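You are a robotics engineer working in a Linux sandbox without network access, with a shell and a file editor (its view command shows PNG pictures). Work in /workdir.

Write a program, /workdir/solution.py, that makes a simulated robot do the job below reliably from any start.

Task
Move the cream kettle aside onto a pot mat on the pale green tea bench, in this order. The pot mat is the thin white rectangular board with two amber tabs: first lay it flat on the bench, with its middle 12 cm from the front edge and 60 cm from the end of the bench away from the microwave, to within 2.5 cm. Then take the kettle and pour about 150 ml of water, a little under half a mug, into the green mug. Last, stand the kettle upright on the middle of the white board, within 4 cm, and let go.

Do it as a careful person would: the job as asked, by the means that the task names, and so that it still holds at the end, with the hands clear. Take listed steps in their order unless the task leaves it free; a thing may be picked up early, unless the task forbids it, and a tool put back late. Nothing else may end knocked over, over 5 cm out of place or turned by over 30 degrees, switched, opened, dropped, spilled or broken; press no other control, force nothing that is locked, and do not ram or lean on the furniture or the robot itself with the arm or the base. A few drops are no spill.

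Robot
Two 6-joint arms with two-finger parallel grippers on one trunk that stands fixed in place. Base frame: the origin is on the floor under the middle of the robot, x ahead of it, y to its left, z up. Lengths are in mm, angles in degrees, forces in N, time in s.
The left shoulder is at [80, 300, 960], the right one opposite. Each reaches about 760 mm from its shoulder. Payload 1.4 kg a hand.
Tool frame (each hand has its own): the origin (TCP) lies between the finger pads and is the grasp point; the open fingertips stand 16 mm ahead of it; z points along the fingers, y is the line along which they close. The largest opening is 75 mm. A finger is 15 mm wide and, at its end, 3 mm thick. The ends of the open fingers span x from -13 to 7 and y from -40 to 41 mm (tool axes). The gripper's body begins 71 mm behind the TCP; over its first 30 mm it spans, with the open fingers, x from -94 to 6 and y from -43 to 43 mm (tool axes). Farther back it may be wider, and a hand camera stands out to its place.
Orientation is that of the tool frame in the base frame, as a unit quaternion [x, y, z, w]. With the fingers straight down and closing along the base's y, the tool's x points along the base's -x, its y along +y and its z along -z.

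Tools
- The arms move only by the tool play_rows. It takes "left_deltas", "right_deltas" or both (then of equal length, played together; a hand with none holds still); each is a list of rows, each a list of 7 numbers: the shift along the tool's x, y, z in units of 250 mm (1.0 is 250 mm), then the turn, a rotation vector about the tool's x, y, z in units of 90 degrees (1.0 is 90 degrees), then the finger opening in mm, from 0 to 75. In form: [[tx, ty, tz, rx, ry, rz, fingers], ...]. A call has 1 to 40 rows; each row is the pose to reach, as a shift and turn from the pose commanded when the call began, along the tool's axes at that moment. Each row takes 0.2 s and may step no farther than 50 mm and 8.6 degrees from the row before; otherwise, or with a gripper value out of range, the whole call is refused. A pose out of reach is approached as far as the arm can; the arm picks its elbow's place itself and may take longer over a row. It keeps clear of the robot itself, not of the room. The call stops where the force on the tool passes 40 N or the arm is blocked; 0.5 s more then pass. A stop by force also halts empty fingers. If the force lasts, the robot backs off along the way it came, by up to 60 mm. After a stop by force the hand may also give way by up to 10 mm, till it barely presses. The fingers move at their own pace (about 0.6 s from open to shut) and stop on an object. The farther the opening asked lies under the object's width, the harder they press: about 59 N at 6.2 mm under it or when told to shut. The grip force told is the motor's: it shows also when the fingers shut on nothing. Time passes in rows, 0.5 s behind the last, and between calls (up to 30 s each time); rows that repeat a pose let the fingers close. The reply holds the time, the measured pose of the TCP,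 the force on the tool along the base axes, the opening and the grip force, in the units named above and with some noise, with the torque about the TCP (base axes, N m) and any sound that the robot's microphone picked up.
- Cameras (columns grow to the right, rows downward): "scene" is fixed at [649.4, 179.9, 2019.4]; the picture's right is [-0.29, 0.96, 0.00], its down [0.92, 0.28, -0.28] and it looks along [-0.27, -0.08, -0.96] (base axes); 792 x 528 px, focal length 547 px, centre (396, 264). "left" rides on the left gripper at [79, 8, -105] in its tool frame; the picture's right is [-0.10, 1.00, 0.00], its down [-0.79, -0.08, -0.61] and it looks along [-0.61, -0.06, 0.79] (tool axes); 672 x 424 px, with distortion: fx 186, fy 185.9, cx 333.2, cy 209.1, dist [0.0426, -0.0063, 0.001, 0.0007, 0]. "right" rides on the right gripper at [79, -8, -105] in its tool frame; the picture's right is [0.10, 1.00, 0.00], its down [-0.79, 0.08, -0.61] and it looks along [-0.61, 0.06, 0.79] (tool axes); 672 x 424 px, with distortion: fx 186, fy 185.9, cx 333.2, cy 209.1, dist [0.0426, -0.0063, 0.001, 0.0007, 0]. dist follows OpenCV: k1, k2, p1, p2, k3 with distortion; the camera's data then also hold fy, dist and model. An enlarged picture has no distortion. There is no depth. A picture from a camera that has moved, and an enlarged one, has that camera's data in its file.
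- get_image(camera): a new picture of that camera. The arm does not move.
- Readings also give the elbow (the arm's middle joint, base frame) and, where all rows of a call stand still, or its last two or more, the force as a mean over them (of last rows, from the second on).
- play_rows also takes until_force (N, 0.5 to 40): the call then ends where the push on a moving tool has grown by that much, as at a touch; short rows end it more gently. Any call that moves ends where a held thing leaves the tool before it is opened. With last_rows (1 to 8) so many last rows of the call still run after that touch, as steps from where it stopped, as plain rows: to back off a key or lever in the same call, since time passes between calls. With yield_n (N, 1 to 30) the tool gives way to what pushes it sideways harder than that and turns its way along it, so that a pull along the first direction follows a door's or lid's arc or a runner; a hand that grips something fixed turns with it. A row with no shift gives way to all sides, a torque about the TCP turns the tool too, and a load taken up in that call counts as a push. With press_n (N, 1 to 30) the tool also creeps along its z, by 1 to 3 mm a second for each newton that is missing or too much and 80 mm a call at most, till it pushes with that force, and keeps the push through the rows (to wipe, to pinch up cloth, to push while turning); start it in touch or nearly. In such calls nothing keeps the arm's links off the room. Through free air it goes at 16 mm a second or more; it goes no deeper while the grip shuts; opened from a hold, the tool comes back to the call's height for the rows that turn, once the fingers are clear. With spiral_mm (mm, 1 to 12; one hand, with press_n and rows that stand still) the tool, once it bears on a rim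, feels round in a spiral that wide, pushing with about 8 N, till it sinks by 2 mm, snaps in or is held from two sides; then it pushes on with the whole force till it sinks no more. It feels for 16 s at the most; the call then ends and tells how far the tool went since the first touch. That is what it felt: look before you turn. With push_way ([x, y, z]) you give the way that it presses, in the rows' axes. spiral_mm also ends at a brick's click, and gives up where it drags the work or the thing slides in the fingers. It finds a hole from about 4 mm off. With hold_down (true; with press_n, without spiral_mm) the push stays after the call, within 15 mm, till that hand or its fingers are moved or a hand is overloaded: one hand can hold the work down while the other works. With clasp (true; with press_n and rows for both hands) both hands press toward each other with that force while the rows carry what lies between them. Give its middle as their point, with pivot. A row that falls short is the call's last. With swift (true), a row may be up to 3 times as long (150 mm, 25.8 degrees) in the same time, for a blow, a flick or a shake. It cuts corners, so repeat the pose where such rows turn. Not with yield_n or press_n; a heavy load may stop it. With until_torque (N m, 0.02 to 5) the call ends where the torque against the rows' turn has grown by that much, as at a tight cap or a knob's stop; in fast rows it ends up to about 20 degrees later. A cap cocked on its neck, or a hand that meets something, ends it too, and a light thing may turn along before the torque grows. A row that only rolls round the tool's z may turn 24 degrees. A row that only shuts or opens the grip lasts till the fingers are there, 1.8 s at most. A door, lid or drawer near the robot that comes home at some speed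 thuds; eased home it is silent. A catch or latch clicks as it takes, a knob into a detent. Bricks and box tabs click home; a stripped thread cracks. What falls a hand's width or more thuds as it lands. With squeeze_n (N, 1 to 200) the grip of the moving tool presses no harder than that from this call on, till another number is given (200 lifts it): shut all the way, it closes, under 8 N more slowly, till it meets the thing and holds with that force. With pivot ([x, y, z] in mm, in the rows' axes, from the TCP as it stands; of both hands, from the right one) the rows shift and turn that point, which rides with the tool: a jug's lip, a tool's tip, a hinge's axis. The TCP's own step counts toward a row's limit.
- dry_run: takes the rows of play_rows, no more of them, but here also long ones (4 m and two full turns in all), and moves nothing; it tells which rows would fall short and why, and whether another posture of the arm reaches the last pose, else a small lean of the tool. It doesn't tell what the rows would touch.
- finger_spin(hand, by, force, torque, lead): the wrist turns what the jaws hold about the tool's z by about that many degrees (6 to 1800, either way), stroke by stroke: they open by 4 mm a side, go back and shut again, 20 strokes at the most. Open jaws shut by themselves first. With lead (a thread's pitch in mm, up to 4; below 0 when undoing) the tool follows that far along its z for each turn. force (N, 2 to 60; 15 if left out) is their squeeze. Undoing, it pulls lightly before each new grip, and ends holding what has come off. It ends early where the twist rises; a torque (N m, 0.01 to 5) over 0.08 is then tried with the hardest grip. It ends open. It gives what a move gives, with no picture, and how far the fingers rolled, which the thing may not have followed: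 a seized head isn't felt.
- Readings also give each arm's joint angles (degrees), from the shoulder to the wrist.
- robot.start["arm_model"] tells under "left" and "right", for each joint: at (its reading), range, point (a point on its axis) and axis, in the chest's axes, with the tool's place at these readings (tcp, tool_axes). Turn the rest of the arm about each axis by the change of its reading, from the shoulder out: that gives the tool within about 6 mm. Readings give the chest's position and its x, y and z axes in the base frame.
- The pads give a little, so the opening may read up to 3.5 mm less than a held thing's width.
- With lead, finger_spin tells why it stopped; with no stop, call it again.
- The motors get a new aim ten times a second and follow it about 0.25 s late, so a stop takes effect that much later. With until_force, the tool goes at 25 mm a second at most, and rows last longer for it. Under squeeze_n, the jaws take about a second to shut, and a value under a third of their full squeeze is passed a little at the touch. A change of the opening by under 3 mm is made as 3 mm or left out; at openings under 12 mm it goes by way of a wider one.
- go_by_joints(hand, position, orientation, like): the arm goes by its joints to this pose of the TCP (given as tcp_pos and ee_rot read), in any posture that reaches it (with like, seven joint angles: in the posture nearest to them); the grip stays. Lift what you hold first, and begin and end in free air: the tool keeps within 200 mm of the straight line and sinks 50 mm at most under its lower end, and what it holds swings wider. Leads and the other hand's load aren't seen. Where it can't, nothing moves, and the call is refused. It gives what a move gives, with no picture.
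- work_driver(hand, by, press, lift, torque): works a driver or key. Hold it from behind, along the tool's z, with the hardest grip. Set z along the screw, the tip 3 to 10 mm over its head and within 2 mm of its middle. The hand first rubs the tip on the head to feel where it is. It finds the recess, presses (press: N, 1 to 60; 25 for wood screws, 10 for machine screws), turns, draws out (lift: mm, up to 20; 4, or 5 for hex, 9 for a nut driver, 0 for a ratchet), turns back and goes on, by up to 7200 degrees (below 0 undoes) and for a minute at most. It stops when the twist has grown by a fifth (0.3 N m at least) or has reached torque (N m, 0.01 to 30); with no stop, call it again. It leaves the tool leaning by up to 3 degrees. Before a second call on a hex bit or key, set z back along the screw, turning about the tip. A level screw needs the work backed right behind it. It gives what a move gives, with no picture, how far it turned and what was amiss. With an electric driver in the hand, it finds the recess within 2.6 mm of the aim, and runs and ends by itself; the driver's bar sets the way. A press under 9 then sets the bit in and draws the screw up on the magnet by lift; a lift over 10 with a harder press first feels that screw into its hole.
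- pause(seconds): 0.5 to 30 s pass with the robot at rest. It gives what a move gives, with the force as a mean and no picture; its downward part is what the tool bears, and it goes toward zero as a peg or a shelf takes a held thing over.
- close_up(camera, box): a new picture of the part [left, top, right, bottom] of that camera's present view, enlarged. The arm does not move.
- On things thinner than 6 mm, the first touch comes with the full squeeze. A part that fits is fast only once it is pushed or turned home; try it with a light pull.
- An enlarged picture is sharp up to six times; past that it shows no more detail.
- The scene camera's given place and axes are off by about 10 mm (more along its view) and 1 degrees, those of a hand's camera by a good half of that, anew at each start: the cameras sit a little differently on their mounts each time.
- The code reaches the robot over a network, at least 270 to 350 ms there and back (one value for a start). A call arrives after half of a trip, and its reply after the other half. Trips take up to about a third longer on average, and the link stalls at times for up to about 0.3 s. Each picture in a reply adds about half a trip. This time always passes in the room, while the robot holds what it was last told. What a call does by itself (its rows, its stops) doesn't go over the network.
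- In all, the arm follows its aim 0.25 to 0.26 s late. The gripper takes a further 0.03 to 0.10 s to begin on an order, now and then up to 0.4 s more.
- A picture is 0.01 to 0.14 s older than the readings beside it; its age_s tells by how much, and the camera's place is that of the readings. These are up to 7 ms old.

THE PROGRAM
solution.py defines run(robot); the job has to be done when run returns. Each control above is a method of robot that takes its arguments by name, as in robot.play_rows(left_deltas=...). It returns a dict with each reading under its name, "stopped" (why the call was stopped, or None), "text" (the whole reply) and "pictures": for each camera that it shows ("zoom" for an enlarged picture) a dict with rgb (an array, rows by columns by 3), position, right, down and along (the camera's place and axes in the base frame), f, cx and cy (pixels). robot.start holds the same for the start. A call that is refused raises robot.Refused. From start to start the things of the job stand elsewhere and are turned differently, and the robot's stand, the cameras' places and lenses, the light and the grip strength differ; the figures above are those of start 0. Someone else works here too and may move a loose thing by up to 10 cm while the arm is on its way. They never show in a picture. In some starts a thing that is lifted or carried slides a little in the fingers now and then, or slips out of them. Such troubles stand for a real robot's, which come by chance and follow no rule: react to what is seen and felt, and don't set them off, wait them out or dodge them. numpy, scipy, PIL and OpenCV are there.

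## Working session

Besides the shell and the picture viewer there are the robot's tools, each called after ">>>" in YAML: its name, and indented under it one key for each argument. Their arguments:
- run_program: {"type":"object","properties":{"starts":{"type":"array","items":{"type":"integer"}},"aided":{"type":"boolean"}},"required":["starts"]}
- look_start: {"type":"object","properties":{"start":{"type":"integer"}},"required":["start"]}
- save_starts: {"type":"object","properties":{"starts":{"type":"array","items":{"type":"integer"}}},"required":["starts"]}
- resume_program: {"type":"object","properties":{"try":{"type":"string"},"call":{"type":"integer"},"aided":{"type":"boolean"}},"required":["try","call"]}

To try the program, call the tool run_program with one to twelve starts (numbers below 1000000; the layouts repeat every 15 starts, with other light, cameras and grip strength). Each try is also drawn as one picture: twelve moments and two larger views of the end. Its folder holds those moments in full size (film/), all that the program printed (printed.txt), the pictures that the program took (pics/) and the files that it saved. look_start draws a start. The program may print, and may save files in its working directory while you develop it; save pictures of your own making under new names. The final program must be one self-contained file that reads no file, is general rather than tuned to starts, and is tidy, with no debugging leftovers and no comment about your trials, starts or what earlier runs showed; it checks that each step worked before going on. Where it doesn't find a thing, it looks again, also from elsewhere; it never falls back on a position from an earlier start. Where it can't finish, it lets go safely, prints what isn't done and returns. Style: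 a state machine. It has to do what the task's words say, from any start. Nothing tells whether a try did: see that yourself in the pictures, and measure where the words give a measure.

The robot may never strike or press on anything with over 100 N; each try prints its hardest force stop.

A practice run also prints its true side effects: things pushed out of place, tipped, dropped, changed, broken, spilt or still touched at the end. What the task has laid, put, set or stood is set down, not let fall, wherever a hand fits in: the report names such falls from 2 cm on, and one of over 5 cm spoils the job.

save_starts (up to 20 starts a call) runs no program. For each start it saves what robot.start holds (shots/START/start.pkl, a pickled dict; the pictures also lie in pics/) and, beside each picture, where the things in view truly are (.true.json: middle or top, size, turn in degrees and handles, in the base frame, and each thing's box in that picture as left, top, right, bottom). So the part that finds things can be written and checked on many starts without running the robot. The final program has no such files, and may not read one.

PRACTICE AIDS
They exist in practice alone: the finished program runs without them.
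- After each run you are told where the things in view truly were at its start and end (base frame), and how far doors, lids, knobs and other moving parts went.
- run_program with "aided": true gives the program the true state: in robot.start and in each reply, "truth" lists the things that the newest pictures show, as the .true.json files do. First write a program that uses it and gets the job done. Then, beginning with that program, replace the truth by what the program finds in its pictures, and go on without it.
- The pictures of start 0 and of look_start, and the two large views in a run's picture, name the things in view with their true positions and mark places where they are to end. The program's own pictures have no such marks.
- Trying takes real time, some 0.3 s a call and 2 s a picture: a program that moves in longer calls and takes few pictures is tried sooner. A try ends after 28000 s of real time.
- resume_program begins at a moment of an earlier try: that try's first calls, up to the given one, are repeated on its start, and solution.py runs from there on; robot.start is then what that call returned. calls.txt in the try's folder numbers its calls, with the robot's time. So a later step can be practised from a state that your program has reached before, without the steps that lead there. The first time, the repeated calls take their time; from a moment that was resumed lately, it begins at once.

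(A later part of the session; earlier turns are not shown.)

```bash
cd /workdir; cat src/d_things.py src/e_eyes.py; cat build.py; cat tmp/ed.py; cat tmp/sum.py
```

```text
def strokes(*parts):
    """Join parts of an outline: points, directions along and outward, and the contrast."""
    return [np.vstack([np.broadcast_to(part[i], np.shape(part[0])) for part in parts]) for i in range(4)]


def ring(radius, height, contrast, outward=(1, 0), count=40):
    """A level circle. Outward is given as its parts away from the axis and upward."""
    angles = np.arange(count) * 2 * np.pi / count
    spokes = np.c_[np.cos(angles), np.sin(angles), np.zeros(count)]
    return radius * spokes + height * Z, np.cross(Z, spokes), outward[0] * spokes + outward[1] * Z, contrast


def only(part, keep):
    return [np.broadcast_to(values, part[0].shape)[keep] for values in part]


def line(start, end, outward, contrast, count):
    return np.linspace(start, end, 2 * count + 1)[1::2], (end - start) / norm(end - start), outward, contrast


def frame(middle, first, second, contrast, spacing):
    """A rectangle with these half sides."""
    return [line(middle + s * a - b, middle + s * a + b, s * a / norm(a), contrast, max(1, int(2 * norm(b) / spacing)))
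            for a, b in ((first, second), (second, first)) for s in (-1, 1)]


def flanks(eye, profile, contrast, count):
    """The two sides of a turned body, given as heights and radii, as the eye sees them."""
    heights = np.linspace(profile[0][0], profile[0][-1], 2 * count + 1)[1::2]
    radii = np.interp(heights, *profile)
    taper = np.interp(heights + 0.5, *profile) - np.interp(heights - 0.5, *profile)
    cosine = (radii + taper * (eye[2] - heights)) / norm(eye[:2])
    parts = []
    for side in (-1, 1):
        angles = np.arctan2(eye[1], eye[0]) + side * np.arccos(np.clip(cosine, -1, 1))
        spokes = np.c_[np.cos(angles), np.sin(angles), np.zeros(count)]
        part = radii[:, None] * spokes + heights[:, None] * Z, taper[:, None] * spokes + Z, spokes, contrast
        parts.append(only(part, np.abs(cosine) < 0.9))
    return parts


def within_turned(points, profile):
    return np.hypot(points[..., 0], points[..., 1]) < np.interp(points[..., 2], *profile, left=0, right=0) - 1.5


class Kettle(Placed):
    """Origin in the middle of its foot, y toward the spout."""

    HEIGHTS = vec(13, 100, 190)
    RADII = vec(79.3, 69.3, 58.9)
    FOOT = vec(78.2, 15.0, 77.8, 0.4)                  # radius and height of its upper and its lower edge
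    LID = vec(58.2, 197.7, 58.5, 195.0)                # the same for the lid
    HANDLE = vec([-76, 34.5], [-110, 44.2], [-120.8, 52.7], [-127.2, 67.2],
                 [-121.6, 157.7], [-113.5, 172], [-98.4, 179.8], [-66, 177.2])
    TUBE = vec(10.8)
    GAUGE = vec(77.3, 33.7, 65.8, 143.8, 12.2, 168.2)  # radius and height of its ends, half its width, bearing
    SPOUT = vec(21.4, 55.0, 194.8, 6.1, 74.5, 193.5)
    SWITCH = vec(113.0, 22.0, 14.0, 11.0, 209.5)       # radius and height of its middle, half its sides, bearing
    LIP = vec(0, 78, 194)
    GRIP = vec(0, -125, 101)
    HEAVY = vec(0, 0, 60)
    MIDDLE = vec(0, 0, 100)

    def outline(self, eye):
        lid, shoulder = ring(*self.LID[:2], DARK), ring(*self.LID[2:4], DARK, (1, -1))
        foot, sole = ring(*self.FOOT[:2], DARK, (-1, 1)), ring(*self.FOOT[2:], DARK, (1, -1))
        near, round_ = lid[0][:, :2] @ eye[:2] > 0, lid[0][:, 1] < 40
        from_above = eye[2] > self.LID[1] + 30
        parts = [*flanks(eye, (self.HEIGHTS, self.RADII), ANY, 18), only(foot, near), only(sole, near),
                 only(lid, round_ & ~near & from_above), only(shoulder, round_ & near)]
        front = heading(self.GAUGE[5])
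        if eye @ front > max(90, 0.25 * norm(eye)):
            low, high = self.GAUGE[0] * front + self.GAUGE[1] * Z, self.GAUGE[2] * front + self.GAUGE[3] * Z
            parts += frame((low + high) / 2, (high - low) / 2, self.GAUGE[4] * np.cross(Z, front), DARK, 7)
        if from_above:
            parts += [line(self.SPOUT[:3] * [s, 1, 1], self.SPOUT[3:] * [s, 1, 1], s * X + Y, ANY, 4) for s in (-1, 1)]
            out = heading(self.SWITCH[4])
            middle = self.SWITCH[0] * out + self.SWITCH[1] * Z
            parts += frame(middle, self.SWITCH[2] * out, self.SWITCH[3] * np.cross(Z, out), DARK, 6)[1:]
        path = np.c_[np.zeros(len(self.HANDLE)), self.HANDLE]
        for start, end, count in zip(path, path[1:], (5, 3, 3, 12, 2, 2, 4)):
            points, along, _, _ = line(start, end, X, DARK, count)
            sight = np.cross(np.cross(along, eye - points), along)
            distance = np.maximum(np.linalg.norm(sight, axis=1, keepdims=True), self.TUBE + 1)
            sight, sine = sight / distance, self.TUBE / distance
            aside = np.cross(along, sight) * np.sqrt(1 - sine ** 2)
            parts += [(points + self.TUBE * (s * aside + sine * sight), along, s * aside, DARK) for s in (-1, 1)]
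        return strokes(*parts)

    def holds(self, points):
        return within_turned(points, ([0, *self.HEIGHTS, 198], [77, *self.RADII, 60]))


class Mug(Placed):
    """Origin in the middle of its foot."""

    HEIGHTS = vec(8, 50, 92)
    RADII = vec(37.3, 38.0, 39.0)
    LINING = vec(37.6, 95.0)                           # radius and height of the white lining's edge
    RIM = vec(39.0, 94.0)
    SOLE = vec(36.5, 1.9)
    MIDDLE = vec(0, 0, 50)
    BORE, FLOOR = 33.8, 5.5
    LEVELS = np.arange(1, 92, 0.5)
    LEAST_QUALITY = 0.33

    def outline(self, eye):
        rim, sole = ring(*self.RIM, 2 * GREEN, count=32), ring(*self.SOLE, 2 * GREEN, count=32)
        facing = rim[0][:, :2] @ eye[:2] / self.RIM[0] - self.RIM[0]
        return strokes(ring(*self.LINING, -2 * GREEN, count=32), only(rim, facing < 0), only(sole, facing > 40),
                       *flanks(eye, (self.HEIGHTS, self.RADII), 2 * GREEN, 10))

    def holds(self, points):
        return within_turned(points, ([4, 92], [35, 37]))


class Mat(Placed):
    """Origin in the middle of its underside, y along its length."""

    HALF = vec(75.0, 100.0)
    TAB = vec(61.5, 10.0, 14.5)                        # where the tabs' middles are, and their half sides
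    THICK = 4.0
    MIDDLE = vec(0, 0, 2)

    def outline(self, eye):
        top = self.THICK * Z
        tabs = [part for s in (-1, 1) for part in frame(top + s * self.TAB[0] * X, self.TAB[1] * X, self.TAB[2] * Y, AMBER, 5)]
        return strokes(*frame(top, self.HALF[0] * X, self.HALF[1] * Y, WHITE, 8), *tabs)


class Bench(Placed):
    """Origin at the corner of its top between the front edge and the end away from the microwave."""

    SLAB = vec(30.0)

    def outline(self, eye):
        below = -self.SLAB * Z * (eye[0] < 0)
        return strokes(line(below, below + 1000 * Y, -X, 3 * GREEN, 80), line(0 * X, 520 * X, -Y, 3 * GREEN, 60))


class Gripper(Placed):
    """In the tool's frame. Its outline is that of the fingers in their own hand's camera."""

    INNER = vec([-6.3, 14], [-18.5, 0.4], [-44, -38.7])                          # x and z on a finger's inner face
    OUTER = vec([5.6, 2.6, 13], [6.1, 6.8, -12.4], [8.2, 21.3, -52.7], [9.3, 20.6, -66])     # y counted from that face
    MIDDLE = vec(-40, 0, -100)

    def __init__(self, pose, gap):
        super().__init__(pose, np.zeros(6))
        self.gap = float(gap)

    def outline(self, eye):
        parts = []
        for side in (-1, 1):
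            inner = np.insert(self.INNER, 1, 0, axis=1)
            for path, outward in ((inner, -Y - X), (self.OUTER, Y)):
                path = (path + self.gap / 2 * Y) * [1, side, 1]
                parts += [line(a, b, outward * [1, side, 1], DARK, 7) for a, b in zip(path, path[1:])]
        return strokes(*parts)

    def holds(self, points):
        x, y, z = points[..., 0], np.abs(points[..., 1]), points[..., 2]
        root = (20 - z) / 88
        fingers = (root > 0) & (root < 1) & (np.abs(y - self.gap / 2 - 13 * root) < 5 + 13 * root)
        fingers &= (x < 10) & (x > -14 - 65 * root)
        body = (z <= -66) & (z > -115) & (y < 45) & (x < 6) & (x > -96)
        wrist = (z <= -115) & (z > -240) & (np.hypot(x + 44, y) < 36)
        return fingers | body | wrist


def water_line(view, mug):
    """For each height in the mug, how much bluer its far wall is just below it than just above; NaN where out of sight."""
    eye = mug.local(view.pose[0])
    angles = np.arctan2(eye[1], eye[0]) + np.radians(np.linspace(120, 240, 41))
    wall = Mug.BORE * np.c_[np.cos(angles), np.sin(angles), 0 * angles] + Mug.LEVELS[:, None, None] * Z
    mouth = wall + (eye - wall) * (Mug.LINING[1] - wall[..., 2:]) / (eye[2] - wall[..., 2:])
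    pixels = view.project(mug.world(wall))
    seen = (np.hypot(mouth[..., 0], mouth[..., 1]) < Mug.BORE + 0.5) & view.inside(pixels)
    seen[seen] = ~view.hidden(mug.world(wall[seen]), None)
    blue = np.where(seen, sample(view.softened(1.0), pixels) @ BLUE, np.nan)
    below = sum(np.roll(blue, k, axis=0) for k in (1, 2, 3, 4, 5, 6))
    steps = (below - np.roll(below, -7, axis=0)) / 6
    steps[:6] = steps[-6:] = np.nan
    return np.array([np.nanmedian(row) if np.isfinite(row).sum() >= 10 else np.nan for row in steps])
HOLD_AXES = tool_axes(-4, 11, -4)                      # of the tool on the handle, in the kettle's frame


class Eyes:
    """The three cameras. Each hand's camera is set right by the look of its own fingers."""

    DOUBT = {"scene": (10, 1), "left": (6, 3), "right": (6, 3)}

    def __init__(self, robot, arms):
        self.robot, self.arms = robot, arms
        self.mounts = {"scene": upright((0, 0, 0))}
        for arm, gripper in zip(arms, self.grippers()):
            view = View(robot.start["pictures"][arm.side], (5, 0.6))
            for reach in (8, 6, 4, 3, 3):
                marks = view.marks(gripper, reach)
                for _ in range(2):
                    adjust([marks], [view], slack=reach)
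            self.mounts[arm.side] = join(undo(view.guess), view.pose)
        self.frames = {"scene": self.view("scene", robot.start["pictures"]["scene"])}

    def grippers(self):
        return [Gripper(arm.pose(), arm.read("finger_gap")) for arm in self.arms]

    def view(self, camera, picture):
        view = View(picture, self.DOUBT[camera], self.grippers())
        view.pose = view.guess = join(view.pose, self.mounts[camera])
        return view

    def learn(self, camera, view):
        """Keep the correction that fitting has made to this view."""
        self.mounts[camera] = join(self.mounts[camera], join(undo(view.guess), view.pose))

    def look(self, camera):
        self.frames[camera] = self.view(camera, self.robot.get_image(camera=camera)["pictures"][camera])
        return self.frames[camera]

    def zoom(self, camera, middles, radius):
        """An enlarged view of balls round these points. The camera has not moved since its last look."""
        frame = self.frames[camera]
        poles = np.reshape(middles, (-1, 1, 3)) + radius * np.r_[frame.pose[1].T, -frame.pose[1].T]
        pixels = frame.project(poles).reshape(-1, 2)
        low, high = np.clip([pixels.min(axis=0), pixels.max(axis=0)], 0, frame.size)
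        size = frame.size * np.clip(np.max((high - low) / frame.size), 1 / 6, 1)
        corner = np.clip((low + high - size) / 2, 0, frame.size - size)
        box = np.r_[corner, corner + size].astype(int).tolist()
        return self.view(camera, self.robot.close_up(camera=camera, box=box)["pictures"]["zoom"])


class Load:
    """The kettle in a hand: how it sits there, and how far the hand truly lies off its readings."""

    MOST_TWIST = 23

    def __init__(self, arm, seen):
        self.arm, self.seat = arm, join(undo(arm.pose()), seen)
        self.offset, self.skew = np.zeros(3), np.eye(3)
        standing = turn(Z, yaw(seen[1]))
        self.correct((arm.pose()[0] + standing @ seen[1].T @ (seen[0] - arm.pose()[0]), standing))

    def kettle_at(self, tool):
        return join((tool[0] + self.offset, tool[1] @ self.skew), self.seat)

    def tool_for(self, kettle):
        place, axes = join(kettle, undo(self.seat))
        return place - self.offset, axes @ self.skew.T

    def correct(self, seen):
        place, axes = join(seen, undo(self.seat))
        self.offset, self.skew = place - self.arm.pose()[0], self.arm.pose()[1].T @ axes
        self.arm.load_at = self.skew @ (self.seat[0] + self.seat[1] @ Kettle.HEAVY)

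    def twist(self):
        """The kettle's axes, in those that it has when it sits in the fingers as it should."""
        return HOLD_AXES @ self.skew @ self.seat[1]

    def askew(self):
        return norm(rotvec(self.twist())) > self.MOST_TWIST

    def pose(self):
        return self.kettle_at(self.arm.pose())

    def aim(self):
        return self.kettle_at(self.arm.aim)
import glob,sys,re
src='\n\n\n'.join(open(f).read().strip('\n') for f in sorted(glob.glob('/workdir/src/*.py')))+'\n'
if 'dbg' in sys.argv:
    states=sorted(set(re.findall(r'self\.(\w+)(?![\w(.\[])',' '.join(l for l in open('/workdir/src/f_job.py') if re.match(r'\s*(return|state =) ',l))))&set(re.findall(r'def (\w+)\(self\):',open('/workdir/src/f_job.py').read())))
    src+=f'\nSTATES={states}\n'+open('/workdir/dbg.py').read(); print(states)
open('/workdir/solution.py','w').write(src)
import re
def sub(path,a,b,n=1):
    s=open(path).read(); assert s.count(a)>=1,(path,a); open(path,'w').write(s.replace(a,b) if n==0 else s.replace(a,b,n))
def method(path,name,new):
    s=open(path).read(); m=re.search(r'    def '+name+r'\(self.*?(?=\n\n    def |\n\n    # |\n\n\n|\Z)',s,re.S); assert m,name
    open(path,'w').write(s[:m.start()]+new.strip('\n')+s[m.end():])
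G,A,V,T,E,J=[f'/workdir/src/{n}.py' for n in('a_geom','b_arm','c_view','d_things','e_eyes','f_job')]
import sys,glob,re
for d in sorted(glob.glob(f'/workdir/runs/{sys.argv[1]}_start*'),key=lambda s:int(s.split('start')[-1])):
    L=open(d+'/printed.txt').read().split('\n'); print('==',d.split('/')[-1])
    for l in L:
        m=re.search(r'\[(grip|lift|bring_back|hover)\].*?(seat .*? grip \S+)',l)
        if m: print('   ',m.group(1),re.sub(r'\s+',' ',m.group(2)))
        elif re.search(r'>>|failed|Traceback|END|\[check\]|find_load\]|recover\]',l): print('   ',re.sub(r'\s+',' ',l)[:210])
    print('    levels',[(a,b) for a,b in zip(re.findall(r'\[pour\].*peak (\S+)','\n'.join(L)),re.findall(r'\[gauge\] level (\S+)','\n'.join(L))[1:])][-5:])
```

>>> run_program:
  starts: [111,114,116,117,118,123,124]
  aided: true

```text
start 111: the program ran to its end; ended at 250 s after 101 calls; force stops 0; side effects: none; picture: runs/059_start111/film.png
truly, at the start (base frame, mm): place mat blank middle [424.0, -221.0, 902.0], turned -90.0 degrees; tea bench top [608.0, 100.0, 900.0], turned -90.0 degrees; kettle middle [688.0, 87.0, 1014.0], turned -90.0 degrees; mug middle [481.0, 261.0, 947.0], turned 175.0 degrees; microwave timer dial middle [438.0, 417.0, 997.0], turned to 0.0 degrees (shut 0.0, open 300.0); microwave power dial middle [438.0, 417.0, 1094.0], turned to 180.0 degrees (shut 0.0, open 180.0); teaspoon middle [345.0, -520.0, 907.0], turned -90.0 degrees; kitchen scale middle [503.0, -500.0, 909.0], turned -90.0 degrees; tea bench first drawer middle [511.0, 430.0, 797.0], slid to 0.0 (shut 0.0, open 320.0); toaster browning dial middle [515.0, -230.0, 938.0], turned to 100.0 degrees (shut 0.0, open 250.0); microwave door middle [466.0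, 646.0, 1041.0], turned to 0.0 degrees (shut 0.0, open 100.0); kettle switch middle [591.0, 63.0, 938.0], turned to 0.0 degrees (shut 0.0, open 14.0); toaster cancel button middle [518.0, -170.0, 938.0], slid to -0.0 (shut 0.0, open 2.0); kitchen door lever middle [-31.0, 563.0, 1021.0], turned to -0.0 degrees (shut 0.0, open 40.0); tea bench second drawer middle [511.0, -230.0, 797.0], slid to 0.0 (shut 0.0, open 320.0); kettle lid middle [689.0, 115.0, 1115.0], turned to -0.0 degrees (shut 0.0, open 82.0)
truly, at the end (base frame, mm): place mat blank middle [454.0, -41.0, 902.0], turned -91.0 degrees; tea bench top [608.0, 100.0, 900.0], turned -90.0 degrees; kettle middle [445.0, -67.0, 1002.0], turned -97.0 degrees; mug middle [481.0, 261.0, 947.0], turned 175.0 degrees; kettle switch middle [346.0, -80.0, 926.0], turned to 0.0 degrees (shut 0.0, open 14.0); kettle lid middle [448.0, -40.0, 1103.0], turned to -0.0 degrees (shut 0.0, open 82.0); teaspoon middle [345.0, -520.0, 907.0], turned -90.0 degrees; toaster cancel button middle [518.0, -170.0, 938.0], slid to -0.0 (shut 0.0, open 2.0); toaster browning dial middle [515.0, -230.0, 938.0], turned to 100.0 degrees (shut 0.0, open 250.0); kitchen scale tare button middle [417.0, -555.0, 919.0], slid to -0.0 (shut 0.0, open 2.0); kitchen scale middle [503.0, -500.0, 909.0], turned -90.0 degrees; toaster lever middle [624.0, -200.0, 1026.0], slid to -0.0 (shut 0.0, open 76.0); tea bench second drawer middle [511.0, -230.0, 797.0], slid to 0.0 (shut 0.0, open 320.0); toaster middle [655.0, -200.0, 995.0], turned -90.0 degrees
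truly, parts that move: microwave timer dial turns from 0 (shut) to 300 (open) degrees: 0 at the start, 0 to 0 on the way, 0 at the end; microwave power dial turns from 0 (shut) to 180 (open) degrees: 180 at the start, 180 to 180 on the way, 180 at the end; tea bench first drawer slides from 0 (shut) to 320 (open) mm: 0 at the start, 0 to 0 on the way, 0 at the end; toaster browning dial turns from 0 (shut) to 250 (open) degrees: 100 at the start, 100 to 100 on the way, 100 at the end; microwave door turns from 0 (shut) to 100 (open) degrees: 0 at the start, 0 to 0 on the way, 0 at the end; kettle switch turns from 0 (shut) to 14 (open) degrees: 0 at the start, 0 to 0 on the way, 0 at the end; toaster cancel button slides from 0 (shut) to 2 (open) mm: -0 at the start, -0 to -0 on the way, -0 at the end; kitchen door lever turns from 0 (shut) to 40 (open) degrees: -0 at the start, -0 to -0 on the way, -0 at the end
 [aim] mug err [-8.6 -9. ] lip true [-59.9 -26.3  72.3] est [-60.1 -23.9  72.7] tilt 49.8 rot err [ 0.1 -0.4  0.2] Mug@s89:0.64/81 Mug@r90:0.58/82 Kettle@s89:0.64/107 Kettle@r90:0.62/108
91 215.8 [gauge] level 44.0 Mug@r91:0.66/82 W 44.0:0.131 seen 4.0
94 228.1 [bring_back] K [ 283.6  169.6 1000.7] tilt 50.1 est-true [-5.  -8.   1.1] [ 0.1 -0.5 -0.1] seat [  13.8 -130.5  103.4] [ 1.8 -1.  -4.2] grip 58.2 trk [-2.2 -1.6  7.7] lead 33 gap 20.8 Mat@s94:0.80/122 Mat@s94:0.80/122
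96 236.7 [hover] K [426.3 -26.3 970.4] tilt 4.7 est-true [-3.6 -3.1  7.2] [-0.4  0.1 -0.3] seat [  10.2 -123.4  112.4] [-1.4 -0.3 -2.4] grip 58.2 trk [-1.3  1.6  2.1] lead 62 gap 20.8 Kettle@s96:0.76/88 Mat@s96:0.68/59 Mat@s96:0.68/59
100 249.6 [set_down] 
101 249.6 [check] mat true [4. 9.] yaw -91.0 kettle-mat [-5.9  5.1  2. ] tilt 0.1 Kettle@s101:0.67/157 Mat@s101:0.54/58 Mat@s101:0.54/58
All done.


                                                                                                                                                                                                                                                                                                                                                                                                                                                                                                                                                                                                                                                                                                                                                                                                                                                                                                                                                                                                                                                                                                                                                                                                                                                                                                                                                                                                                                                                                                                                                            
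END 249.6 level 44.0 peak 83.6 todo [] {'survey': 4, 'slide_mat': 3, 'grip': 2, 'aim': 8, 'gauge': 7, 'pour': 6}

start 114: the program ran to its end; ended at 233 s after 98 calls; force stops 0; side effects: none; picture: runs/059_start114/film.png
truly, at the start (base frame, mm): place mat blank middle [388.0, -215.0, 902.0], turned -90.0 degrees; tea bench top [608.0, 100.0, 900.0], turned -90.0 degrees; kettle middle [688.0, 87.0, 1014.0], turned -90.0 degrees; mug middle [401.0, 304.0, 947.0], turned 119.0 degrees; microwave timer dial middle [438.0, 417.0, 997.0], turned to 0.0 degrees (shut 0.0, open 300.0); teaspoon middle [370.0, -466.0, 907.0], turned -90.0 degrees; microwave power dial middle [438.0, 417.0, 1094.0], turned to 180.0 degrees (shut 0.0, open 180.0); kitchen scale tare button middle [442.0, -501.0, 919.0], slid to -0.0 (shut 0.0, open 2.0); kitchen scale middle [528.0, -446.0, 909.0], turned -90.0 degrees; tea bench first drawer middle [511.0, 430.0, 797.0], slid to 0.0 (shut 0.0, open 320.0); microwave door middle [466.0, 646.0, 1041.0], turned to 0.0 degrees (shut 0.0, open 100.0); kettle switch middle [591.0, 63.0, 938.0], turned to 0.0 degrees (shut 0.0, open 14.0); kitchen door lever middle [-31.0, 563.0, 1021.0], turned to -0.0 degrees (shut 0.0, open 40.0); toaster browning dial middle [540.0, -176.0, 938.0], turned to 100.0 degrees (shut 0.0, open 250.0); tea bench second drawer middle [511.0, -230.0, 797.0], slid to 0.0 (shut 0.0, open 320.0); kettle lid middle [689.0, 115.0, 1115.0], turned to -0.0 degrees (shut 0.0, open 82.0)
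truly, at the end (base frame, mm): place mat blank middle [444.0, -42.0, 902.0], turned -91.0 degrees; tea bench top [608.0, 100.0, 900.0], turned -90.0 degrees; kettle middle [437.0, -69.0, 1002.0], turned -91.0 degrees; mug middle [401.0, 304.0, 947.0], turned 119.0 degrees; kettle switch middle [340.0, -92.0, 926.0], turned to 0.0 degrees (shut 0.0, open 14.0); kettle lid middle [438.0, -41.0, 1103.0], turned to -0.0 degrees (shut 0.0, open 82.0); teaspoon middle [370.0, -466.0, 907.0], turned -90.0 degrees; kitchen scale tare button middle [442.0, -501.0, 919.0], slid to -0.0 (shut 0.0, open 2.0); toaster cancel button middle [543.0, -116.0, 938.0], slid to -0.0 (shut 0.0, open 2.0); toaster browning dial middle [540.0, -176.0, 938.0], turned to 100.0 degrees (shut 0.0, open 250.0); kitchen scale middle [528.0, -446.0, 909.0], turned -90.0 degrees; tea bench second drawer middle [511.0, -230.0, 797.0], slid to 0.0 (shut 0.0, open 320.0); toaster lever middle [649.0, -146.0, 1026.0], slid to -0.0 (shut 0.0, open 76.0); toaster middle [680.0, -146.0, 995.0], turned -90.0 degrees
truly, parts that move: microwave timer dial turns from 0 (shut) to 300 (open) degrees: 0 at the start, 0 to 0 on the way, 0 at the end; microwave power dial turns from 0 (shut) to 180 (open) degrees: 180 at the start, 180 to 180 on the way, 180 at the end; kitchen scale tare button slides from 0 (shut) to 2 (open) mm: -0 at the start, -0 to -0 on the way, -0 at the end; tea bench first drawer slides from 0 (shut) to 320 (open) mm: 0 at the start, 0 to 0 on the way, 0 at the end; microwave door turns from 0 (shut) to 100 (open) degrees: 0 at the start, 0 to 0 on the way, 0 at the end; kettle switch turns from 0 (shut) to 14 (open) degrees: 0 at the start, 0 to 0 on the way, 0 at the end; kitchen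 door lever turns from 0 (shut) to 40 (open) degrees: -0 at the start, -0 to -0 on the way, -0 at the end; toaster browning dial turns from 0 (shut) to 250 (open) degrees: 100 at the start, 100 to 100 on the way, 100 at the end
87 197.1 [aim] mug err [ 7.1 -2.4] lip true [-66.  -29.5  68. ] est [-64.4 -27.4  68.8] tilt 50.8 rot err [ 0.3  0.1 -0.3] Mug@s86:0.63/71 Mug@r87:0.59/82 Kettle@s86:0.56/111 Kettle@r87:0.68/101
88 197.1 [gauge] level 49.5 Mug@r88:0.70/82 W 49.5:0.145 seen 4.0
91 209.8 [bring_back] K [ 206.5  167.  1001.7] tilt 50.5 est-true [ 8.5 -1.7 -1.1] [0.3 0.3 0.1] seat [   3.3 -127.6   95.7] [ 2.2  2.7 -9.6] grip 56.1 trk [-4.1 -1.   5.1] lead 29 gap 21.4 Mat@s91:0.83/122 Mat@s91:0.83/122
93 218.4 [hover] K [391.8 -17.6 971.7] tilt 5.6 est-true [6.4 3.4 9.2] [-0.1  0.   0. ] seat [  11.4 -124.   102.8] [-0.2  2.8 -9.8] grip 56.0 trk [-6.9  4.8 -1.5] lead 62 gap 21.6 Kettle@s93:0.72/96 Mat@s93:0.73/69 Mat@s93:0.73/69
97 231.9 [set_down] 
98 231.9 [check] mat true [-6.  8.] yaw -91.0 kettle-mat [-5.6  4.   2. ] tilt 0.2 Kettle@s98:0.63/133 Mat@s98:0.58/61 Mat@s98:0.58/61
All done.


                                                                                                                                                                                                                                                                                                                                                                                                                                                                                                                                                                                                                                                                                                                                                                                                                                                                                                                                                                                                                                                                                                                                                                                                                                                                                                                                       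                                                                                                                                                                                                                     
END 231.9 level 49.5 peak 80.8 todo [] {'survey': 3, 'slide_mat': 2, 'grip': 2, 'aim': 10, 'gauge': 7, 'pour': 6}

start 116: the program ran to its end; ended at 246 s after 102 calls; force stops 0; side effects: none; picture: runs/059_start116/film.png
truly, at the start (base frame, mm): place mat blank middle [419.0, -180.0, 902.0], turned -90.0 degrees; tea bench top [608.0, 100.0, 900.0], turned -90.0 degrees; kettle middle [688.0, 87.0, 1014.0], turned -90.0 degrees; mug middle [445.0, 179.0, 947.0], turned 7.0 degrees; microwave timer dial middle [438.0, 417.0, 997.0], turned to 0.0 degrees (shut 0.0, open 300.0); teaspoon middle [370.0, -460.0, 907.0], turned -90.0 degrees; microwave power dial middle [438.0, 417.0, 1094.0], turned to 180.0 degrees (shut 0.0, open 180.0); kitchen scale tare button middle [442.0, -495.0, 919.0], slid to -0.0 (shut 0.0, open 2.0); kitchen scale middle [528.0, -440.0, 909.0], turned -90.0 degrees; tea bench first drawer middle [511.0, 430.0, 797.0], slid to 0.0 (shut 0.0, open 320.0); microwave door middle [466.0, 646.0, 1041.0], turned to 0.0 degrees (shut 0.0, open 100.0); kettle switch middle [591.0, 63.0, 938.0], turned to 0.0 degrees (shut 0.0, open 14.0); tea bench second drawer middle [511.0, -230.0, 797.0], slid to 0.0 (shut 0.0, open 320.0); toaster browning dial middle [540.0, -170.0, 938.0], turned to 100.0 degrees (shut 0.0, open 250.0); kettle lid middle [689.0, 115.0, 1115.0], turned to -0.0 degrees (shut 0.0, open 82.0); kettle base middle [688.0, 118.0, 911.0], turned -90.0 degrees
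truly, at the end (base frame, mm): place mat blank middle [452.0, -53.0, 902.0], turned -92.0 degrees; tea bench top [608.0, 100.0, 900.0], turned -90.0 degrees; kettle middle [439.0, -73.0, 1002.0], turned -103.0 degrees; mug middle [445.0, 179.0, 947.0], turned 7.0 degrees; kettle switch middle [339.0, -74.0, 926.0], turned to 0.0 degrees (shut 0.0, open 14.0); kettle lid middle [445.0, -46.0, 1103.0], turned to -0.0 degrees (shut 0.0, open 82.0); teaspoon middle [370.0, -460.0, 907.0], turned -90.0 degrees; kitchen scale tare button middle [442.0, -495.0, 919.0], slid to -0.0 (shut 0.0, open 2.0); toaster browning dial middle [540.0, -170.0, 938.0], turned to 100.0 degrees (shut 0.0, open 250.0); toaster cancel button middle [543.0, -110.0, 938.0], slid to -0.0 (shut 0.0, open 2.0); kitchen scale middle [528.0, -440.0, 909.0], turned -90.0 degrees; tea bench second drawer middle [511.0, -230.0, 797.0], slid to 0.0 (shut 0.0, open 320.0); toaster lever middle [649.0, -140.0, 1026.0], slid to -0.0 (shut 0.0, open 76.0); toaster middle [680.0, -140.0, 995.0], turned -90.0 degrees
truly, parts that move: microwave timer dial turns from 0 (shut) to 300 (open) degrees: 0 at the start, 0 to 0 on the way, 0 at the end; microwave power dial turns from 0 (shut) to 180 (open) degrees: 180 at the start, 180 to 180 on the way, 180 at the end; kitchen scale tare button slides from 0 (shut) to 2 (open) mm: -0 at the start, -0 to -0 on the way, -0 at the end; tea bench first drawer slides from 0 (shut) to 320 (open) mm: 0 at the start, 0 to 0 on the way, 0 at the end; microwave door turns from 0 (shut) to 100 (open) degrees: 0 at the start, 0 to 0 on the way, 0 at the end; kettle switch turns from 0 (shut) to 14 (open) degrees: 0 at the start, 0 to 0 on the way, 0 at the end; tea bench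 second drawer slides from 0 (shut) to 320 (open) mm: 0 at the start, 0 to 0 on the way, 0 at the end; toaster browning dial turns from 0 (shut) to 250 (open) degrees: 100 at the start, 100 to 100 on the way, 100 at the end
im] mug err [-12.5  15.3] lip true [-67.3 -24.1  69.4] est [-63.4 -22.1  71.6] tilt 49.5 rot err [0.3 0.9 0.3] Mug@s91:0.15/65! Mug@r92:0.61/82 Kettle@s91:0.70/125 Kettle@r92:0.70/107
93 212.9 [gauge] level 44.0 Mug@r93:0.72/82 W 44.0:0.141 seen 4.0
95 223.7 [bring_back] K [197.1 137.1 997.7] tilt 49.8 est-true [-9.1 15.7  1.3] [ 1.  -0.2 -0.5] seat [  26.2 -120.6  109.1] [ 0.9 -4.8  0.7] grip 51.9 trk [-2.7 -0.4  4.2] lead 37 gap 19.9 Mat@s95:0.82/122 Mat@s95:0.82/122
97 232.3 [hover] K [417.9 -58.4 959.8] tilt 8.1 est-true [ 2.5  2.5 10.9] [ 0.1 -0.5 -0.5] seat [  33.6 -119.4  116.4] [  1.  -12.5   5.7] grip 52.0 trk [-4.   4.1 -1.3] lead 63 gap 19.2 Kettle@s97:0.68/103 Mat@s97:0.65/66 Mat@s97:0.65/66
101 245.4 [set_down] 
102 245.4 [check] mat true [ 2. -3.] yaw -92.0 kettle-mat [-6.1 10.7  2.1] tilt 0.1 Kettle@s102:0.59/115 Mat@s102:0.67/70 Mat@s102:0.67/70
All done.


                                                                                                                                                                                                                                                                                                                                                                                                                                                                                                                                                                                                                                                                                                                                                                                                                                                                                                                                                                                                                                                                                                                                                                                                                                                                                                                                          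                                                                                                                                                                                                                  
END 245.4 level 44.0 peak 83.3 todo [] {'survey': 4, 'slide_mat': 3, 'grip': 2, 'aim': 8, 'gauge': 7, 'pour': 6}

start 117: the program ran to its end; ended at 198 s after 81 calls; force stops 0; side effects: none; picture: runs/059_start117/film.png
truly, at the start (base frame, mm): place mat blank middle [383.0, -130.0, 902.0], turned -90.0 degrees; tea bench top [608.0, 100.0, 900.0], turned -90.0 degrees; kettle middle [688.0, 87.0, 1014.0], turned -90.0 degrees; mug middle [425.0, 200.0, 947.0], turned 108.0 degrees; microwave timer dial middle [438.0, 417.0, 997.0], turned to 0.0 degrees (shut 0.0, open 300.0); teaspoon middle [370.0, -458.0, 907.0], turned -90.0 degrees; microwave power dial middle [438.0, 417.0, 1094.0], turned to 180.0 degrees (shut 0.0, open 180.0); kitchen scale tare button middle [442.0, -493.0, 919.0], slid to -0.0 (shut 0.0, open 2.0); kitchen scale middle [528.0, -438.0, 909.0], turned -90.0 degrees; tea bench first drawer middle [511.0, 430.0, 797.0], slid to 0.0 (shut 0.0, open 320.0); microwave door middle [466.0, 646.0, 1041.0], turned to 0.0 degrees (shut 0.0, open 100.0); kettle switch middle [591.0, 63.0, 938.0], turned to 0.0 degrees (shut 0.0, open 14.0); tea bench second drawer middle [511.0, -230.0, 797.0], slid to 0.0 (shut 0.0, open 320.0); toaster browning dial middle [540.0, -168.0, 938.0], turned to 100.0 degrees (shut 0.0, open 250.0); kettle lid middle [689.0, 115.0, 1115.0], turned to -0.0 degrees (shut 0.0, open 82.0); kettle base middle [688.0, 118.0, 911.0], turned -90.0 degrees
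truly, at the end (base frame, mm): place mat blank middle [449.0, -49.0, 902.0], turned -90.0 degrees; tea bench top [608.0, 100.0, 900.0], turned -90.0 degrees; kettle middle [440.0, -79.0, 1002.0], turned -98.0 degrees; mug middle [425.0, 200.0, 947.0], turned 108.0 degrees; kettle switch middle [341.0, -89.0, 926.0], turned to 0.0 degrees (shut 0.0, open 14.0); kettle lid middle [445.0, -51.0, 1103.0], turned to -0.0 degrees (shut 0.0, open 82.0); teaspoon middle [370.0, -458.0, 907.0], turned -90.0 degrees; kitchen scale tare button middle [442.0, -493.0, 919.0], slid to -0.0 (shut 0.0, open 2.0); toaster cancel button middle [543.0, -108.0, 938.0], slid to -0.0 (shut 0.0, open 2.0); kitchen scale middle [528.0, -438.0, 909.0], turned -90.0 degrees; tea bench second drawer middle [511.0, -230.0, 797.0], slid to 0.0 (shut 0.0, open 320.0); toaster lever middle [649.0, -138.0, 1026.0], slid to -0.0 (shut 0.0, open 76.0); toaster middle [680.0, -138.0, 995.0], turned -90.0 degrees
truly, parts that move: microwave timer dial turns from 0 (shut) to 300 (open) degrees: 0 at the start, 0 to 0 on the way, 0 at the end; microwave power dial turns from 0 (shut) to 180 (open) degrees: 180 at the start, 180 to 180 on the way, 180 at the end; kitchen scale tare button slides from 0 (shut) to 2 (open) mm: -0 at the start, -0 to -0 on the way, -0 at the end; tea bench first drawer slides from 0 (shut) to 320 (open) mm: 0 at the start, 0 to 0 on the way, 0 at the end; microwave door turns from 0 (shut) to 100 (open) degrees: 0 at the start, 0 to 0 on the way, 0 at the end; kettle switch turns from 0 (shut) to 14 (open) degrees: 0 at the start, 0 to 0 on the way, 0 at the end; tea bench second drawer slides from 0 (shut) to 320 (open) mm: 0 at the start, 0 to 0 on the way, 0 at the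 end; toaster browning dial turns from 0 (shut) to 250 (open) degrees: 100 at the start, 100 to 100 on the way, 100 at the end
 peak 83.5
71 164.6 [aim] mug err [-8.4 -0.4] lip true [-62.9 -27.5  73.4] est [-60.5 -23.8  73.6] tilt 49.5 rot err [-0.2  0.5 -0.6] Mug@s70:0.65/43 Mug@r71:0.59/82 Kettle@s70:0.78/109 Kettle@r71:0.71/107
72 164.6 [gauge] level 46.5 Mug@r72:0.72/82 W 46.5:0.149 seen 4.0
74 175.3 [bring_back] K [ 202.5  129.3 1002.6] tilt 49.4 est-true [-5.6  3.  -0.2] [ 0.4  0.5 -0.8] seat [   8.3 -133.   108.7] [-6.  -0.2 -3. ] grip 60.3 trk [-3.6 -0.3  7.6] lead 37 gap 21.0 Mat@s74:0.83/122 Mat@s74:0.83/122
76 183.9 [hover] K [411.6 -41.8 970.3] tilt 3.7 est-true [-8.5  5.3  8.9] [ 0.5  0.6 -1.1] seat [  12.6 -123.5  115.3] [-8.3  0.4 -2.3] grip 60.4 trk [-2.  -2.5  2.6] lead 61 gap 21.0 Kettle@s76:0.70/96 Mat@s76:0.76/74 Mat@s76:0.76/74
80 197.3 [set_down] 
81 197.3 [check] mat true [-1.  1.] yaw -90.0 kettle-mat [-4.4  0.6  1.8] tilt 0.2 Kettle@s81:0.59/112 Mat@s81:0.69/74 Mat@s81:0.69/74
All done.


                                                                                                                                                                                                                                                                                                                                                                                                                                                                                                                                                                                                                                                                                                                                                                                                                                                                                                                                                                                                                                                                                                                                                                                                                                                                                                                                                                                                                           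                                                                                                                                 
END 197.3 level 46.5 peak 83.4 todo [] {'survey': 2, 'grip': 2, 'aim': 8, 'gauge': 7, 'pour': 6}

start 118: the program ran to its end; ended at 200 s after 80 calls; force stops 0; side effects: none; picture: runs/059_start118/film.png
truly, at the start (base frame, mm): place mat blank middle [472.0, -237.0, 902.0], turned -90.0 degrees; tea bench top [608.0, 100.0, 900.0], turned -90.0 degrees; kettle middle [688.0, 87.0, 1014.0], turned -90.0 degrees; mug middle [447.0, 234.0, 947.0], turned 135.0 degrees; microwave timer dial middle [438.0, 417.0, 997.0], turned to 0.0 degrees (shut 0.0, open 300.0); microwave power dial middle [438.0, 417.0, 1094.0], turned to 180.0 degrees (shut 0.0, open 180.0); teaspoon middle [417.0, -520.0, 907.0], turned -90.0 degrees; tea bench first drawer middle [511.0, 430.0, 797.0], slid to 0.0 (shut 0.0, open 320.0); kitchen scale middle [575.0, -500.0, 909.0], turned -90.0 degrees; microwave door middle [466.0, 646.0, 1041.0], turned to 0.0 degrees (shut 0.0, open 100.0); kettle switch middle [591.0, 63.0, 938.0], turned to 0.0 degrees (shut 0.0, open 14.0); tea bench second drawer middle [511.0, -230.0, 797.0], slid to 0.0 (shut 0.0, open 320.0); toaster browning dial middle [587.0, -230.0, 938.0], turned to 100.0 degrees (shut 0.0, open 250.0); kettle lid middle [689.0, 115.0, 1115.0], turned to -0.0 degrees (shut 0.0, open 82.0); kettle base middle [688.0, 118.0, 911.0], turned -90.0 degrees
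truly, at the end (base frame, mm): place mat blank middle [449.0, -46.0, 902.0], turned -91.0 degrees; tea bench top [608.0, 100.0, 900.0], turned -90.0 degrees; kettle middle [440.0, -69.0, 1002.0], turned -95.0 degrees; mug middle [447.0, 234.0, 947.0], turned 135.0 degrees; kettle switch middle [342.0, -84.0, 926.0], turned to 0.0 degrees (shut 0.0, open 14.0); kettle lid middle [443.0, -41.0, 1103.0], turned to -0.0 degrees (shut 0.0, open 82.0); teaspoon middle [417.0, -520.0, 907.0], turned -90.0 degrees; toaster cancel button middle [590.0, -170.0, 938.0], slid to -0.0 (shut 0.0, open 2.0); kitchen scale tare button middle [489.0, -555.0, 919.0], slid to -0.0 (shut 0.0, open 2.0); toaster browning dial middle [587.0, -230.0, 938.0], turned to 100.0 degrees (shut 0.0, open 250.0); tea bench second drawer middle [511.0, -230.0, 797.0], slid to 0.0 (shut 0.0, open 320.0); kitchen scale middle [575.0, -500.0, 909.0], turned -90.0 degrees; toaster lever middle [696.0, -200.0, 1026.0], slid to -0.0 (shut 0.0, open 76.0); toaster middle [727.0, -200.0, 995.0], turned -90.0 degrees
truly, parts that move: microwave timer dial turns from 0 (shut) to 300 (open) degrees: 0 at the start, 0 to 0 on the way, 0 at the end; microwave power dial turns from 0 (shut) to 180 (open) degrees: 180 at the start, 180 to 180 on the way, 180 at the end; tea bench first drawer slides from 0 (shut) to 320 (open) mm: 0 at the start, 0 to 0 on the way, 0 at the end; microwave door turns from 0 (shut) to 100 (open) degrees: 0 at the start, 0 to 0 on the way, 0 at the end; kettle switch turns from 0 (shut) to 14 (open) degrees: 0 at the start, 0 to 0 on the way, 0 at the end; tea bench second drawer slides from 0 (shut) to 320 (open) mm: 0 at the start, 0 to 0 on the way, 0 at the end; toaster browning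 dial turns from 0 (shut) to 250 (open) degrees: 100 at the start, 100 to 100 on the way, 100 at the end; kettle lid turns from 0 (shut) to 82 (open) degrees: -0 at the start, -0 to -0 on the way, -0 at the end
k 83.0
70 167.0 [aim] mug err [ 13.  -10.5] lip true [-62.3 -27.7  74.4] est [-62.8 -23.7  70.5] tilt 49.8 rot err [ 0.3  0.8 -0.7] Mug@s69:0.58/46 Mug@r70:0.57/82 Kettle@s69:0.71/134 Kettle@r70:0.64/85
71 167.0 [gauge] level 47.5 Mug@r71:0.66/82 W 47.5:0.119 seen 4.0
73 177.6 [bring_back] K [ 237.2  151.  1003.6] tilt 49.8 est-true [14.5 -4.8 -4.9] [ 0.1 -0.3 -1.1] seat [  17.4 -119.2  101.9] [-1.4  0.9 -2.9] grip 57.7 trk [-3.6 -0.3  4.3] lead 32 gap 20.9 Mat@s73:0.81/122 Mat@s73:0.81/122
75 186.3 [hover] K [408.2 -52.1 965.9] tilt 1.7 est-true [  7.9 -11.3   1.4] [-0.6 -0.5  2.8] seat [  21.1 -120.5   98.5] [ 1.5  1.4 -2.9] grip 57.5 trk [-2.6  5.8  0.1] lead 59 gap 20.9 Kettle@s75:0.48/83 Mat@s75:0.72/70 Mat@s75:0.72/70
79 199.4 [set_down] 
80 199.4 [check] mat true [-1.  4.] yaw -91.0 kettle-mat [-5.8  8.7  2.2] tilt 0.1 Kettle@s80:0.68/115 Mat@s80:0.61/71 Mat@s80:0.61/71
All done.


                                                                                                                                                                                                                                                                                                                                                                                                                                                                                                                                                                                                                                                                                                                                                                                                                                                                                                                                                                                                                                                                                                                                                                                                                                                                                                                                       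                                                                                                                                                                                                                     
END 199.4 level 47.5 peak 82.8 todo [] {'survey': 2, 'grip': 2, 'aim': 8, 'gauge': 7, 'pour': 6}

start 123: the program ran to its end; ended at 236 s after 99 calls; force stops 0; side effects: none; picture: runs/059_start123/film.png
truly, at the start (base frame, mm): place mat blank middle [436.0, -195.0, 902.0], turned -90.0 degrees; tea bench top [608.0, 100.0, 900.0], turned -90.0 degrees; kettle middle [688.0, 87.0, 1014.0], turned -90.0 degrees; mug middle [488.0, 242.0, 947.0], turned -6.0 degrees; microwave timer dial middle [438.0, 417.0, 997.0], turned to 0.0 degrees (shut 0.0, open 300.0); teaspoon middle [370.0, -461.0, 907.0], turned -90.0 degrees; microwave power dial middle [438.0, 417.0, 1094.0], turned to 180.0 degrees (shut 0.0, open 180.0); kitchen scale tare button middle [442.0, -496.0, 919.0], slid to -0.0 (shut 0.0, open 2.0); kitchen scale middle [528.0, -441.0, 909.0], turned -90.0 degrees; tea bench first drawer middle [511.0, 430.0, 797.0], slid to 0.0 (shut 0.0, open 320.0); microwave door middle [466.0, 646.0, 1041.0], turned to 0.0 degrees (shut 0.0, open 100.0); kettle switch middle [591.0, 63.0, 938.0], turned to 0.0 degrees (shut 0.0, open 14.0); tea bench second drawer middle [511.0, -230.0, 797.0], slid to 0.0 (shut 0.0, open 320.0); toaster browning dial middle [540.0, -171.0, 938.0], turned to 100.0 degrees (shut 0.0, open 250.0); kettle lid middle [689.0, 115.0, 1115.0], turned to -0.0 degrees (shut 0.0, open 82.0); kettle base middle [688.0, 118.0, 911.0], turned -90.0 degrees
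truly, at the end (base frame, mm): place mat blank middle [446.0, -36.0, 902.0], turned -91.0 degrees; tea bench top [608.0, 100.0, 900.0], turned -90.0 degrees; kettle middle [437.0, -66.0, 1002.0], turned -99.0 degrees; mug middle [488.0, 242.0, 947.0], turned -6.0 degrees; kettle switch middle [338.0, -74.0, 926.0], turned to 0.0 degrees (shut 0.0, open 14.0); kettle lid middle [442.0, -39.0, 1103.0], turned to -0.0 degrees (shut 0.0, open 82.0); teaspoon middle [370.0, -461.0, 907.0], turned -90.0 degrees; kitchen scale tare button middle [442.0, -496.0, 919.0], slid to -0.0 (shut 0.0, open 2.0); toaster browning dial middle [540.0, -171.0, 938.0], turned to 100.0 degrees (shut 0.0, open 250.0); toaster cancel button middle [543.0, -111.0, 938.0], slid to -0.0 (shut 0.0, open 2.0); kitchen scale middle [528.0, -441.0, 909.0], turned -90.0 degrees; tea bench second drawer middle [511.0, -230.0, 797.0], slid to 0.0 (shut 0.0, open 320.0); toaster lever middle [649.0, -141.0, 1026.0], slid to -0.0 (shut 0.0, open 76.0); toaster middle [680.0, -141.0, 995.0], turned -90.0 degrees
truly, parts that move: microwave timer dial turns from 0 (shut) to 300 (open) degrees: 0 at the start, 0 to 0 on the way, 0 at the end; microwave power dial turns from 0 (shut) to 180 (open) degrees: 180 at the start, 180 to 180 on the way, 180 at the end; kitchen scale tare button slides from 0 (shut) to 2 (open) mm: -0 at the start, -0 to -0 on the way, -0 at the end; tea bench first drawer slides from 0 (shut) to 320 (open) mm: 0 at the start, 0 to 0 on the way, 0 at the end; microwave door turns from 0 (shut) to 100 (open) degrees: 0 at the start, 0 to 0 on the way, 0 at the end; kettle switch turns from 0 (shut) to 14 (open) degrees: 0 at the start, 0 to 0 on the way, 0 at the end; tea bench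 second drawer slides from 0 (shut) to 320 (open) mm: 0 at the start, 0 to 0 on the way, 0 at the end; toaster browning dial turns from 0 (shut) to 250 (open) degrees: 100 at the start, 100 to 100 on the way, 100 at the end
01.9 [aim] mug err [ 6.8 -8.2] lip true [-58.9 -27.4  77.7] est [-58.8 -24.5  78.5] tilt 48.8 rot err [ 0.   1.1 -0.3] Mug@s87:0.63/51 Mug@r88:0.62/82 Kettle@s87:0.72/144 Kettle@r88:0.64/68
89 201.9 [gauge] level 48.5 Mug@r89:0.68/82 W 48.5:0.135 seen 4.0
92 214.1 [bring_back] K [ 253.7  157.9 1002.7] tilt 48.9 est-true [ 7.1 -3.3  1.6] [ 0.4  0.2 -1.2] seat [  29.1 -110.8   97.9] [-1.1  0.3  0.2] grip 55.8 trk [-4.6 -1.6  8.5] lead 37 gap 20.5 Mat@s92:0.84/122 Mat@s92:0.84/122
94 222.7 [hover] K [416.2 -49.1 958.7] tilt 3.6 est-true [ 6.   4.2 12.7] [ 3.9  0.6 -1.4] seat [  26.6 -120.1   88.8] [ 4.4  1.8 -0.8] grip 55.9 trk [-4.2  6.6  4.1] lead 60 gap 20.9 Kettle@s94:0.48/97 Mat@s94:0.73/67 Mat@s94:0.73/67
98 235.7 [set_down] 
99 235.7 [check] mat true [-4. 14.] yaw -91.0 kettle-mat [-4.   1.5  2.1] tilt 0.0 Kettle@s99:0.64/114 Mat@s99:0.67/73 Mat@s99:0.67/73
All done.


                                                                                                                                                                                                                                                                                                                                                                                                                                                                                                                                                                                                                                                                                                                                                                                                                                                                                                                                                                                                                                                                                                                                                                                                                                                                                                                                          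                                                                                                                                                                                                                  
END 235.7 level 48.5 peak 84.4 todo [] {'survey': 3, 'slide_mat': 2, 'grip': 2, 'aim': 9, 'gauge': 8, 'pour': 7}

start 124: the program ran to its end; ended at 202 s after 83 calls; force stops 0; side effects: none; picture: runs/059_start124/film.png
truly, at the start (base frame, mm): place mat blank middle [389.0, -240.0, 902.0], turned -90.0 degrees; tea bench top [608.0, 100.0, 900.0], turned -90.0 degrees; kettle middle [688.0, 87.0, 1014.0], turned -90.0 degrees; mug middle [418.0, 216.0, 947.0], turned 9.0 degrees; microwave timer dial middle [438.0, 417.0, 997.0], turned to 0.0 degrees (shut 0.0, open 300.0); microwave power dial middle [438.0, 417.0, 1094.0], turned to 180.0 degrees (shut 0.0, open 180.0); teaspoon middle [370.0, -546.0, 907.0], turned -90.0 degrees; kitchen scale tare button middle [442.0, -581.0, 919.0], slid to -0.0 (shut 0.0, open 2.0); kitchen scale middle [528.0, -526.0, 909.0], turned -90.0 degrees; tea bench first drawer middle [511.0, 430.0, 797.0], slid to 0.0 (shut 0.0, open 320.0); toaster browning dial middle [540.0, -256.0, 938.0], turned to 100.0 degrees (shut 0.0, open 250.0); microwave door middle [466.0, 646.0, 1041.0], turned to 0.0 degrees (shut 0.0, open 100.0); kettle switch middle [591.0, 63.0, 938.0], turned to 0.0 degrees (shut 0.0, open 14.0); toaster cancel button middle [543.0, -196.0, 938.0], slid to -0.0 (shut 0.0, open 2.0); tea bench second drawer middle [511.0, -230.0, 797.0], slid to 0.0 (shut 0.0, open 320.0); kitchen door lever middle [-31.0, 563.0, 1021.0], turned to -0.0 degrees (shut 0.0, open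 40.0)
truly, at the end (base frame, mm): place mat blank middle [448.0, -50.0, 902.0], turned -91.0 degrees; tea bench top [608.0, 100.0, 900.0], turned -90.0 degrees; kettle middle [442.0, -77.0, 1002.0], turned -99.0 degrees; mug middle [418.0, 216.0, 947.0], turned 9.0 degrees; kettle switch middle [343.0, -86.0, 926.0], turned to 0.0 degrees (shut 0.0, open 14.0); kettle lid middle [447.0, -50.0, 1103.0], turned to -0.0 degrees (shut 0.0, open 82.0); teaspoon middle [370.0, -546.0, 907.0], turned -90.0 degrees; toaster cancel button middle [543.0, -196.0, 938.0], slid to -0.0 (shut 0.0, open 2.0); kitchen scale tare button middle [442.0, -581.0, 919.0], slid to -0.0 (shut 0.0, open 2.0); toaster browning dial middle [540.0, -256.0, 938.0], turned to 100.0 degrees (shut 0.0, open 250.0); kitchen scale middle [528.0, -526.0, 909.0], turned -90.0 degrees; tea bench second drawer middle [511.0, -230.0, 797.0], slid to 0.0 (shut 0.0, open 320.0); toaster lever middle [649.0, -226.0, 1026.0], slid to -0.0 (shut 0.0, open 76.0); toaster middle [680.0, -226.0, 995.0], turned -90.0 degrees
truly, parts that move: microwave timer dial turns from 0 (shut) to 300 (open) degrees: 0 at the start, 0 to 0 on the way, 0 at the end; microwave power dial turns from 0 (shut) to 180 (open) degrees: 180 at the start, 180 to 180 on the way, 180 at the end; kitchen scale tare button slides from 0 (shut) to 2 (open) mm: -0 at the start, -0 to -0 on the way, -0 at the end; tea bench first drawer slides from 0 (shut) to 320 (open) mm: 0 at the start, 0 to 0 on the way, 0 at the end; toaster browning dial turns from 0 (shut) to 250 (open) degrees: 100 at the start, 100 to 100 on the way, 100 at the end; microwave door turns from 0 (shut) to 100 (open) degrees: 0 at the start, 0 to 0 on the way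, 0 at the end; kettle switch turns from 0 (shut) to 14 (open) degrees: 0 at the start, 0 to 0 on the way, 0 at the end; toaster cancel button slides from 0 (shut) to 2 (open) mm: -0 at the start, -0 to -0 on the way, -0 at the end
6 peak 82.7
73 169.1 [aim] mug err [-7.7 -2.5] lip true [-64.  -23.8  72.3] est [-63.4 -22.7  74.3] tilt 49.8 rot err [ 0.4  0.1 -0.2] Mug@s72:0.65/71 Mug@r73:0.57/82 Kettle@s72:0.66/65 Kettle@r73:0.71/90
74 169.1 [gauge] level 46.5 Mug@r74:0.74/82 W 46.5:0.121 seen 4.0
76 179.9 [bring_back] K [ 176.9  150.1 1002.6] tilt 49.8 est-true [-6.2 -2.6 -0.5] [ 0.2 -0.4  0.1] seat [  16.  -129.3  110.6] [-0.5 -2.5 -2.3] grip 58.7 trk [-3.   0.4  7.7] lead 30 gap 20.6 Mat@s76:0.82/122 Mat@s76:0.82/122
78 188.5 [hover] K [419.7 -25.1 962.4] tilt 4.2 est-true [-8.9  7.   7.7] [ 0.5 -0.1  0.2] seat [  14.1 -123.3  118.3] [-2.9 -2.1 -1.2] grip 58.3 trk [ 0.4  1.  -5.6] lead 63 gap 20.6 Kettle@s78:0.70/107 Mat@s78:0.71/72 Mat@s78:0.71/72
82 201.6 [set_down] 
83 201.6 [check] mat true [-2.  0.] yaw -91.0 kettle-mat [-1.3  3.3  1.7] tilt 0.1 Kettle@s83:0.65/120 Mat@s83:0.66/66 Mat@s83:0.66/66
All done.


                                                                                                                                                                                                                                                                                                                                                                                                                                                                                                                                                                                                                                                                                                                                                                                                                                                                                                                                                                                                                                                                                                                                                                                                                                                                                                                  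                                                                                                                                                                                                                                          
END 201.6 level 46.5 peak 82.8 todo [] {'survey': 2, 'grip': 2, 'aim': 8, 'gauge': 7, 'pour': 6}
```

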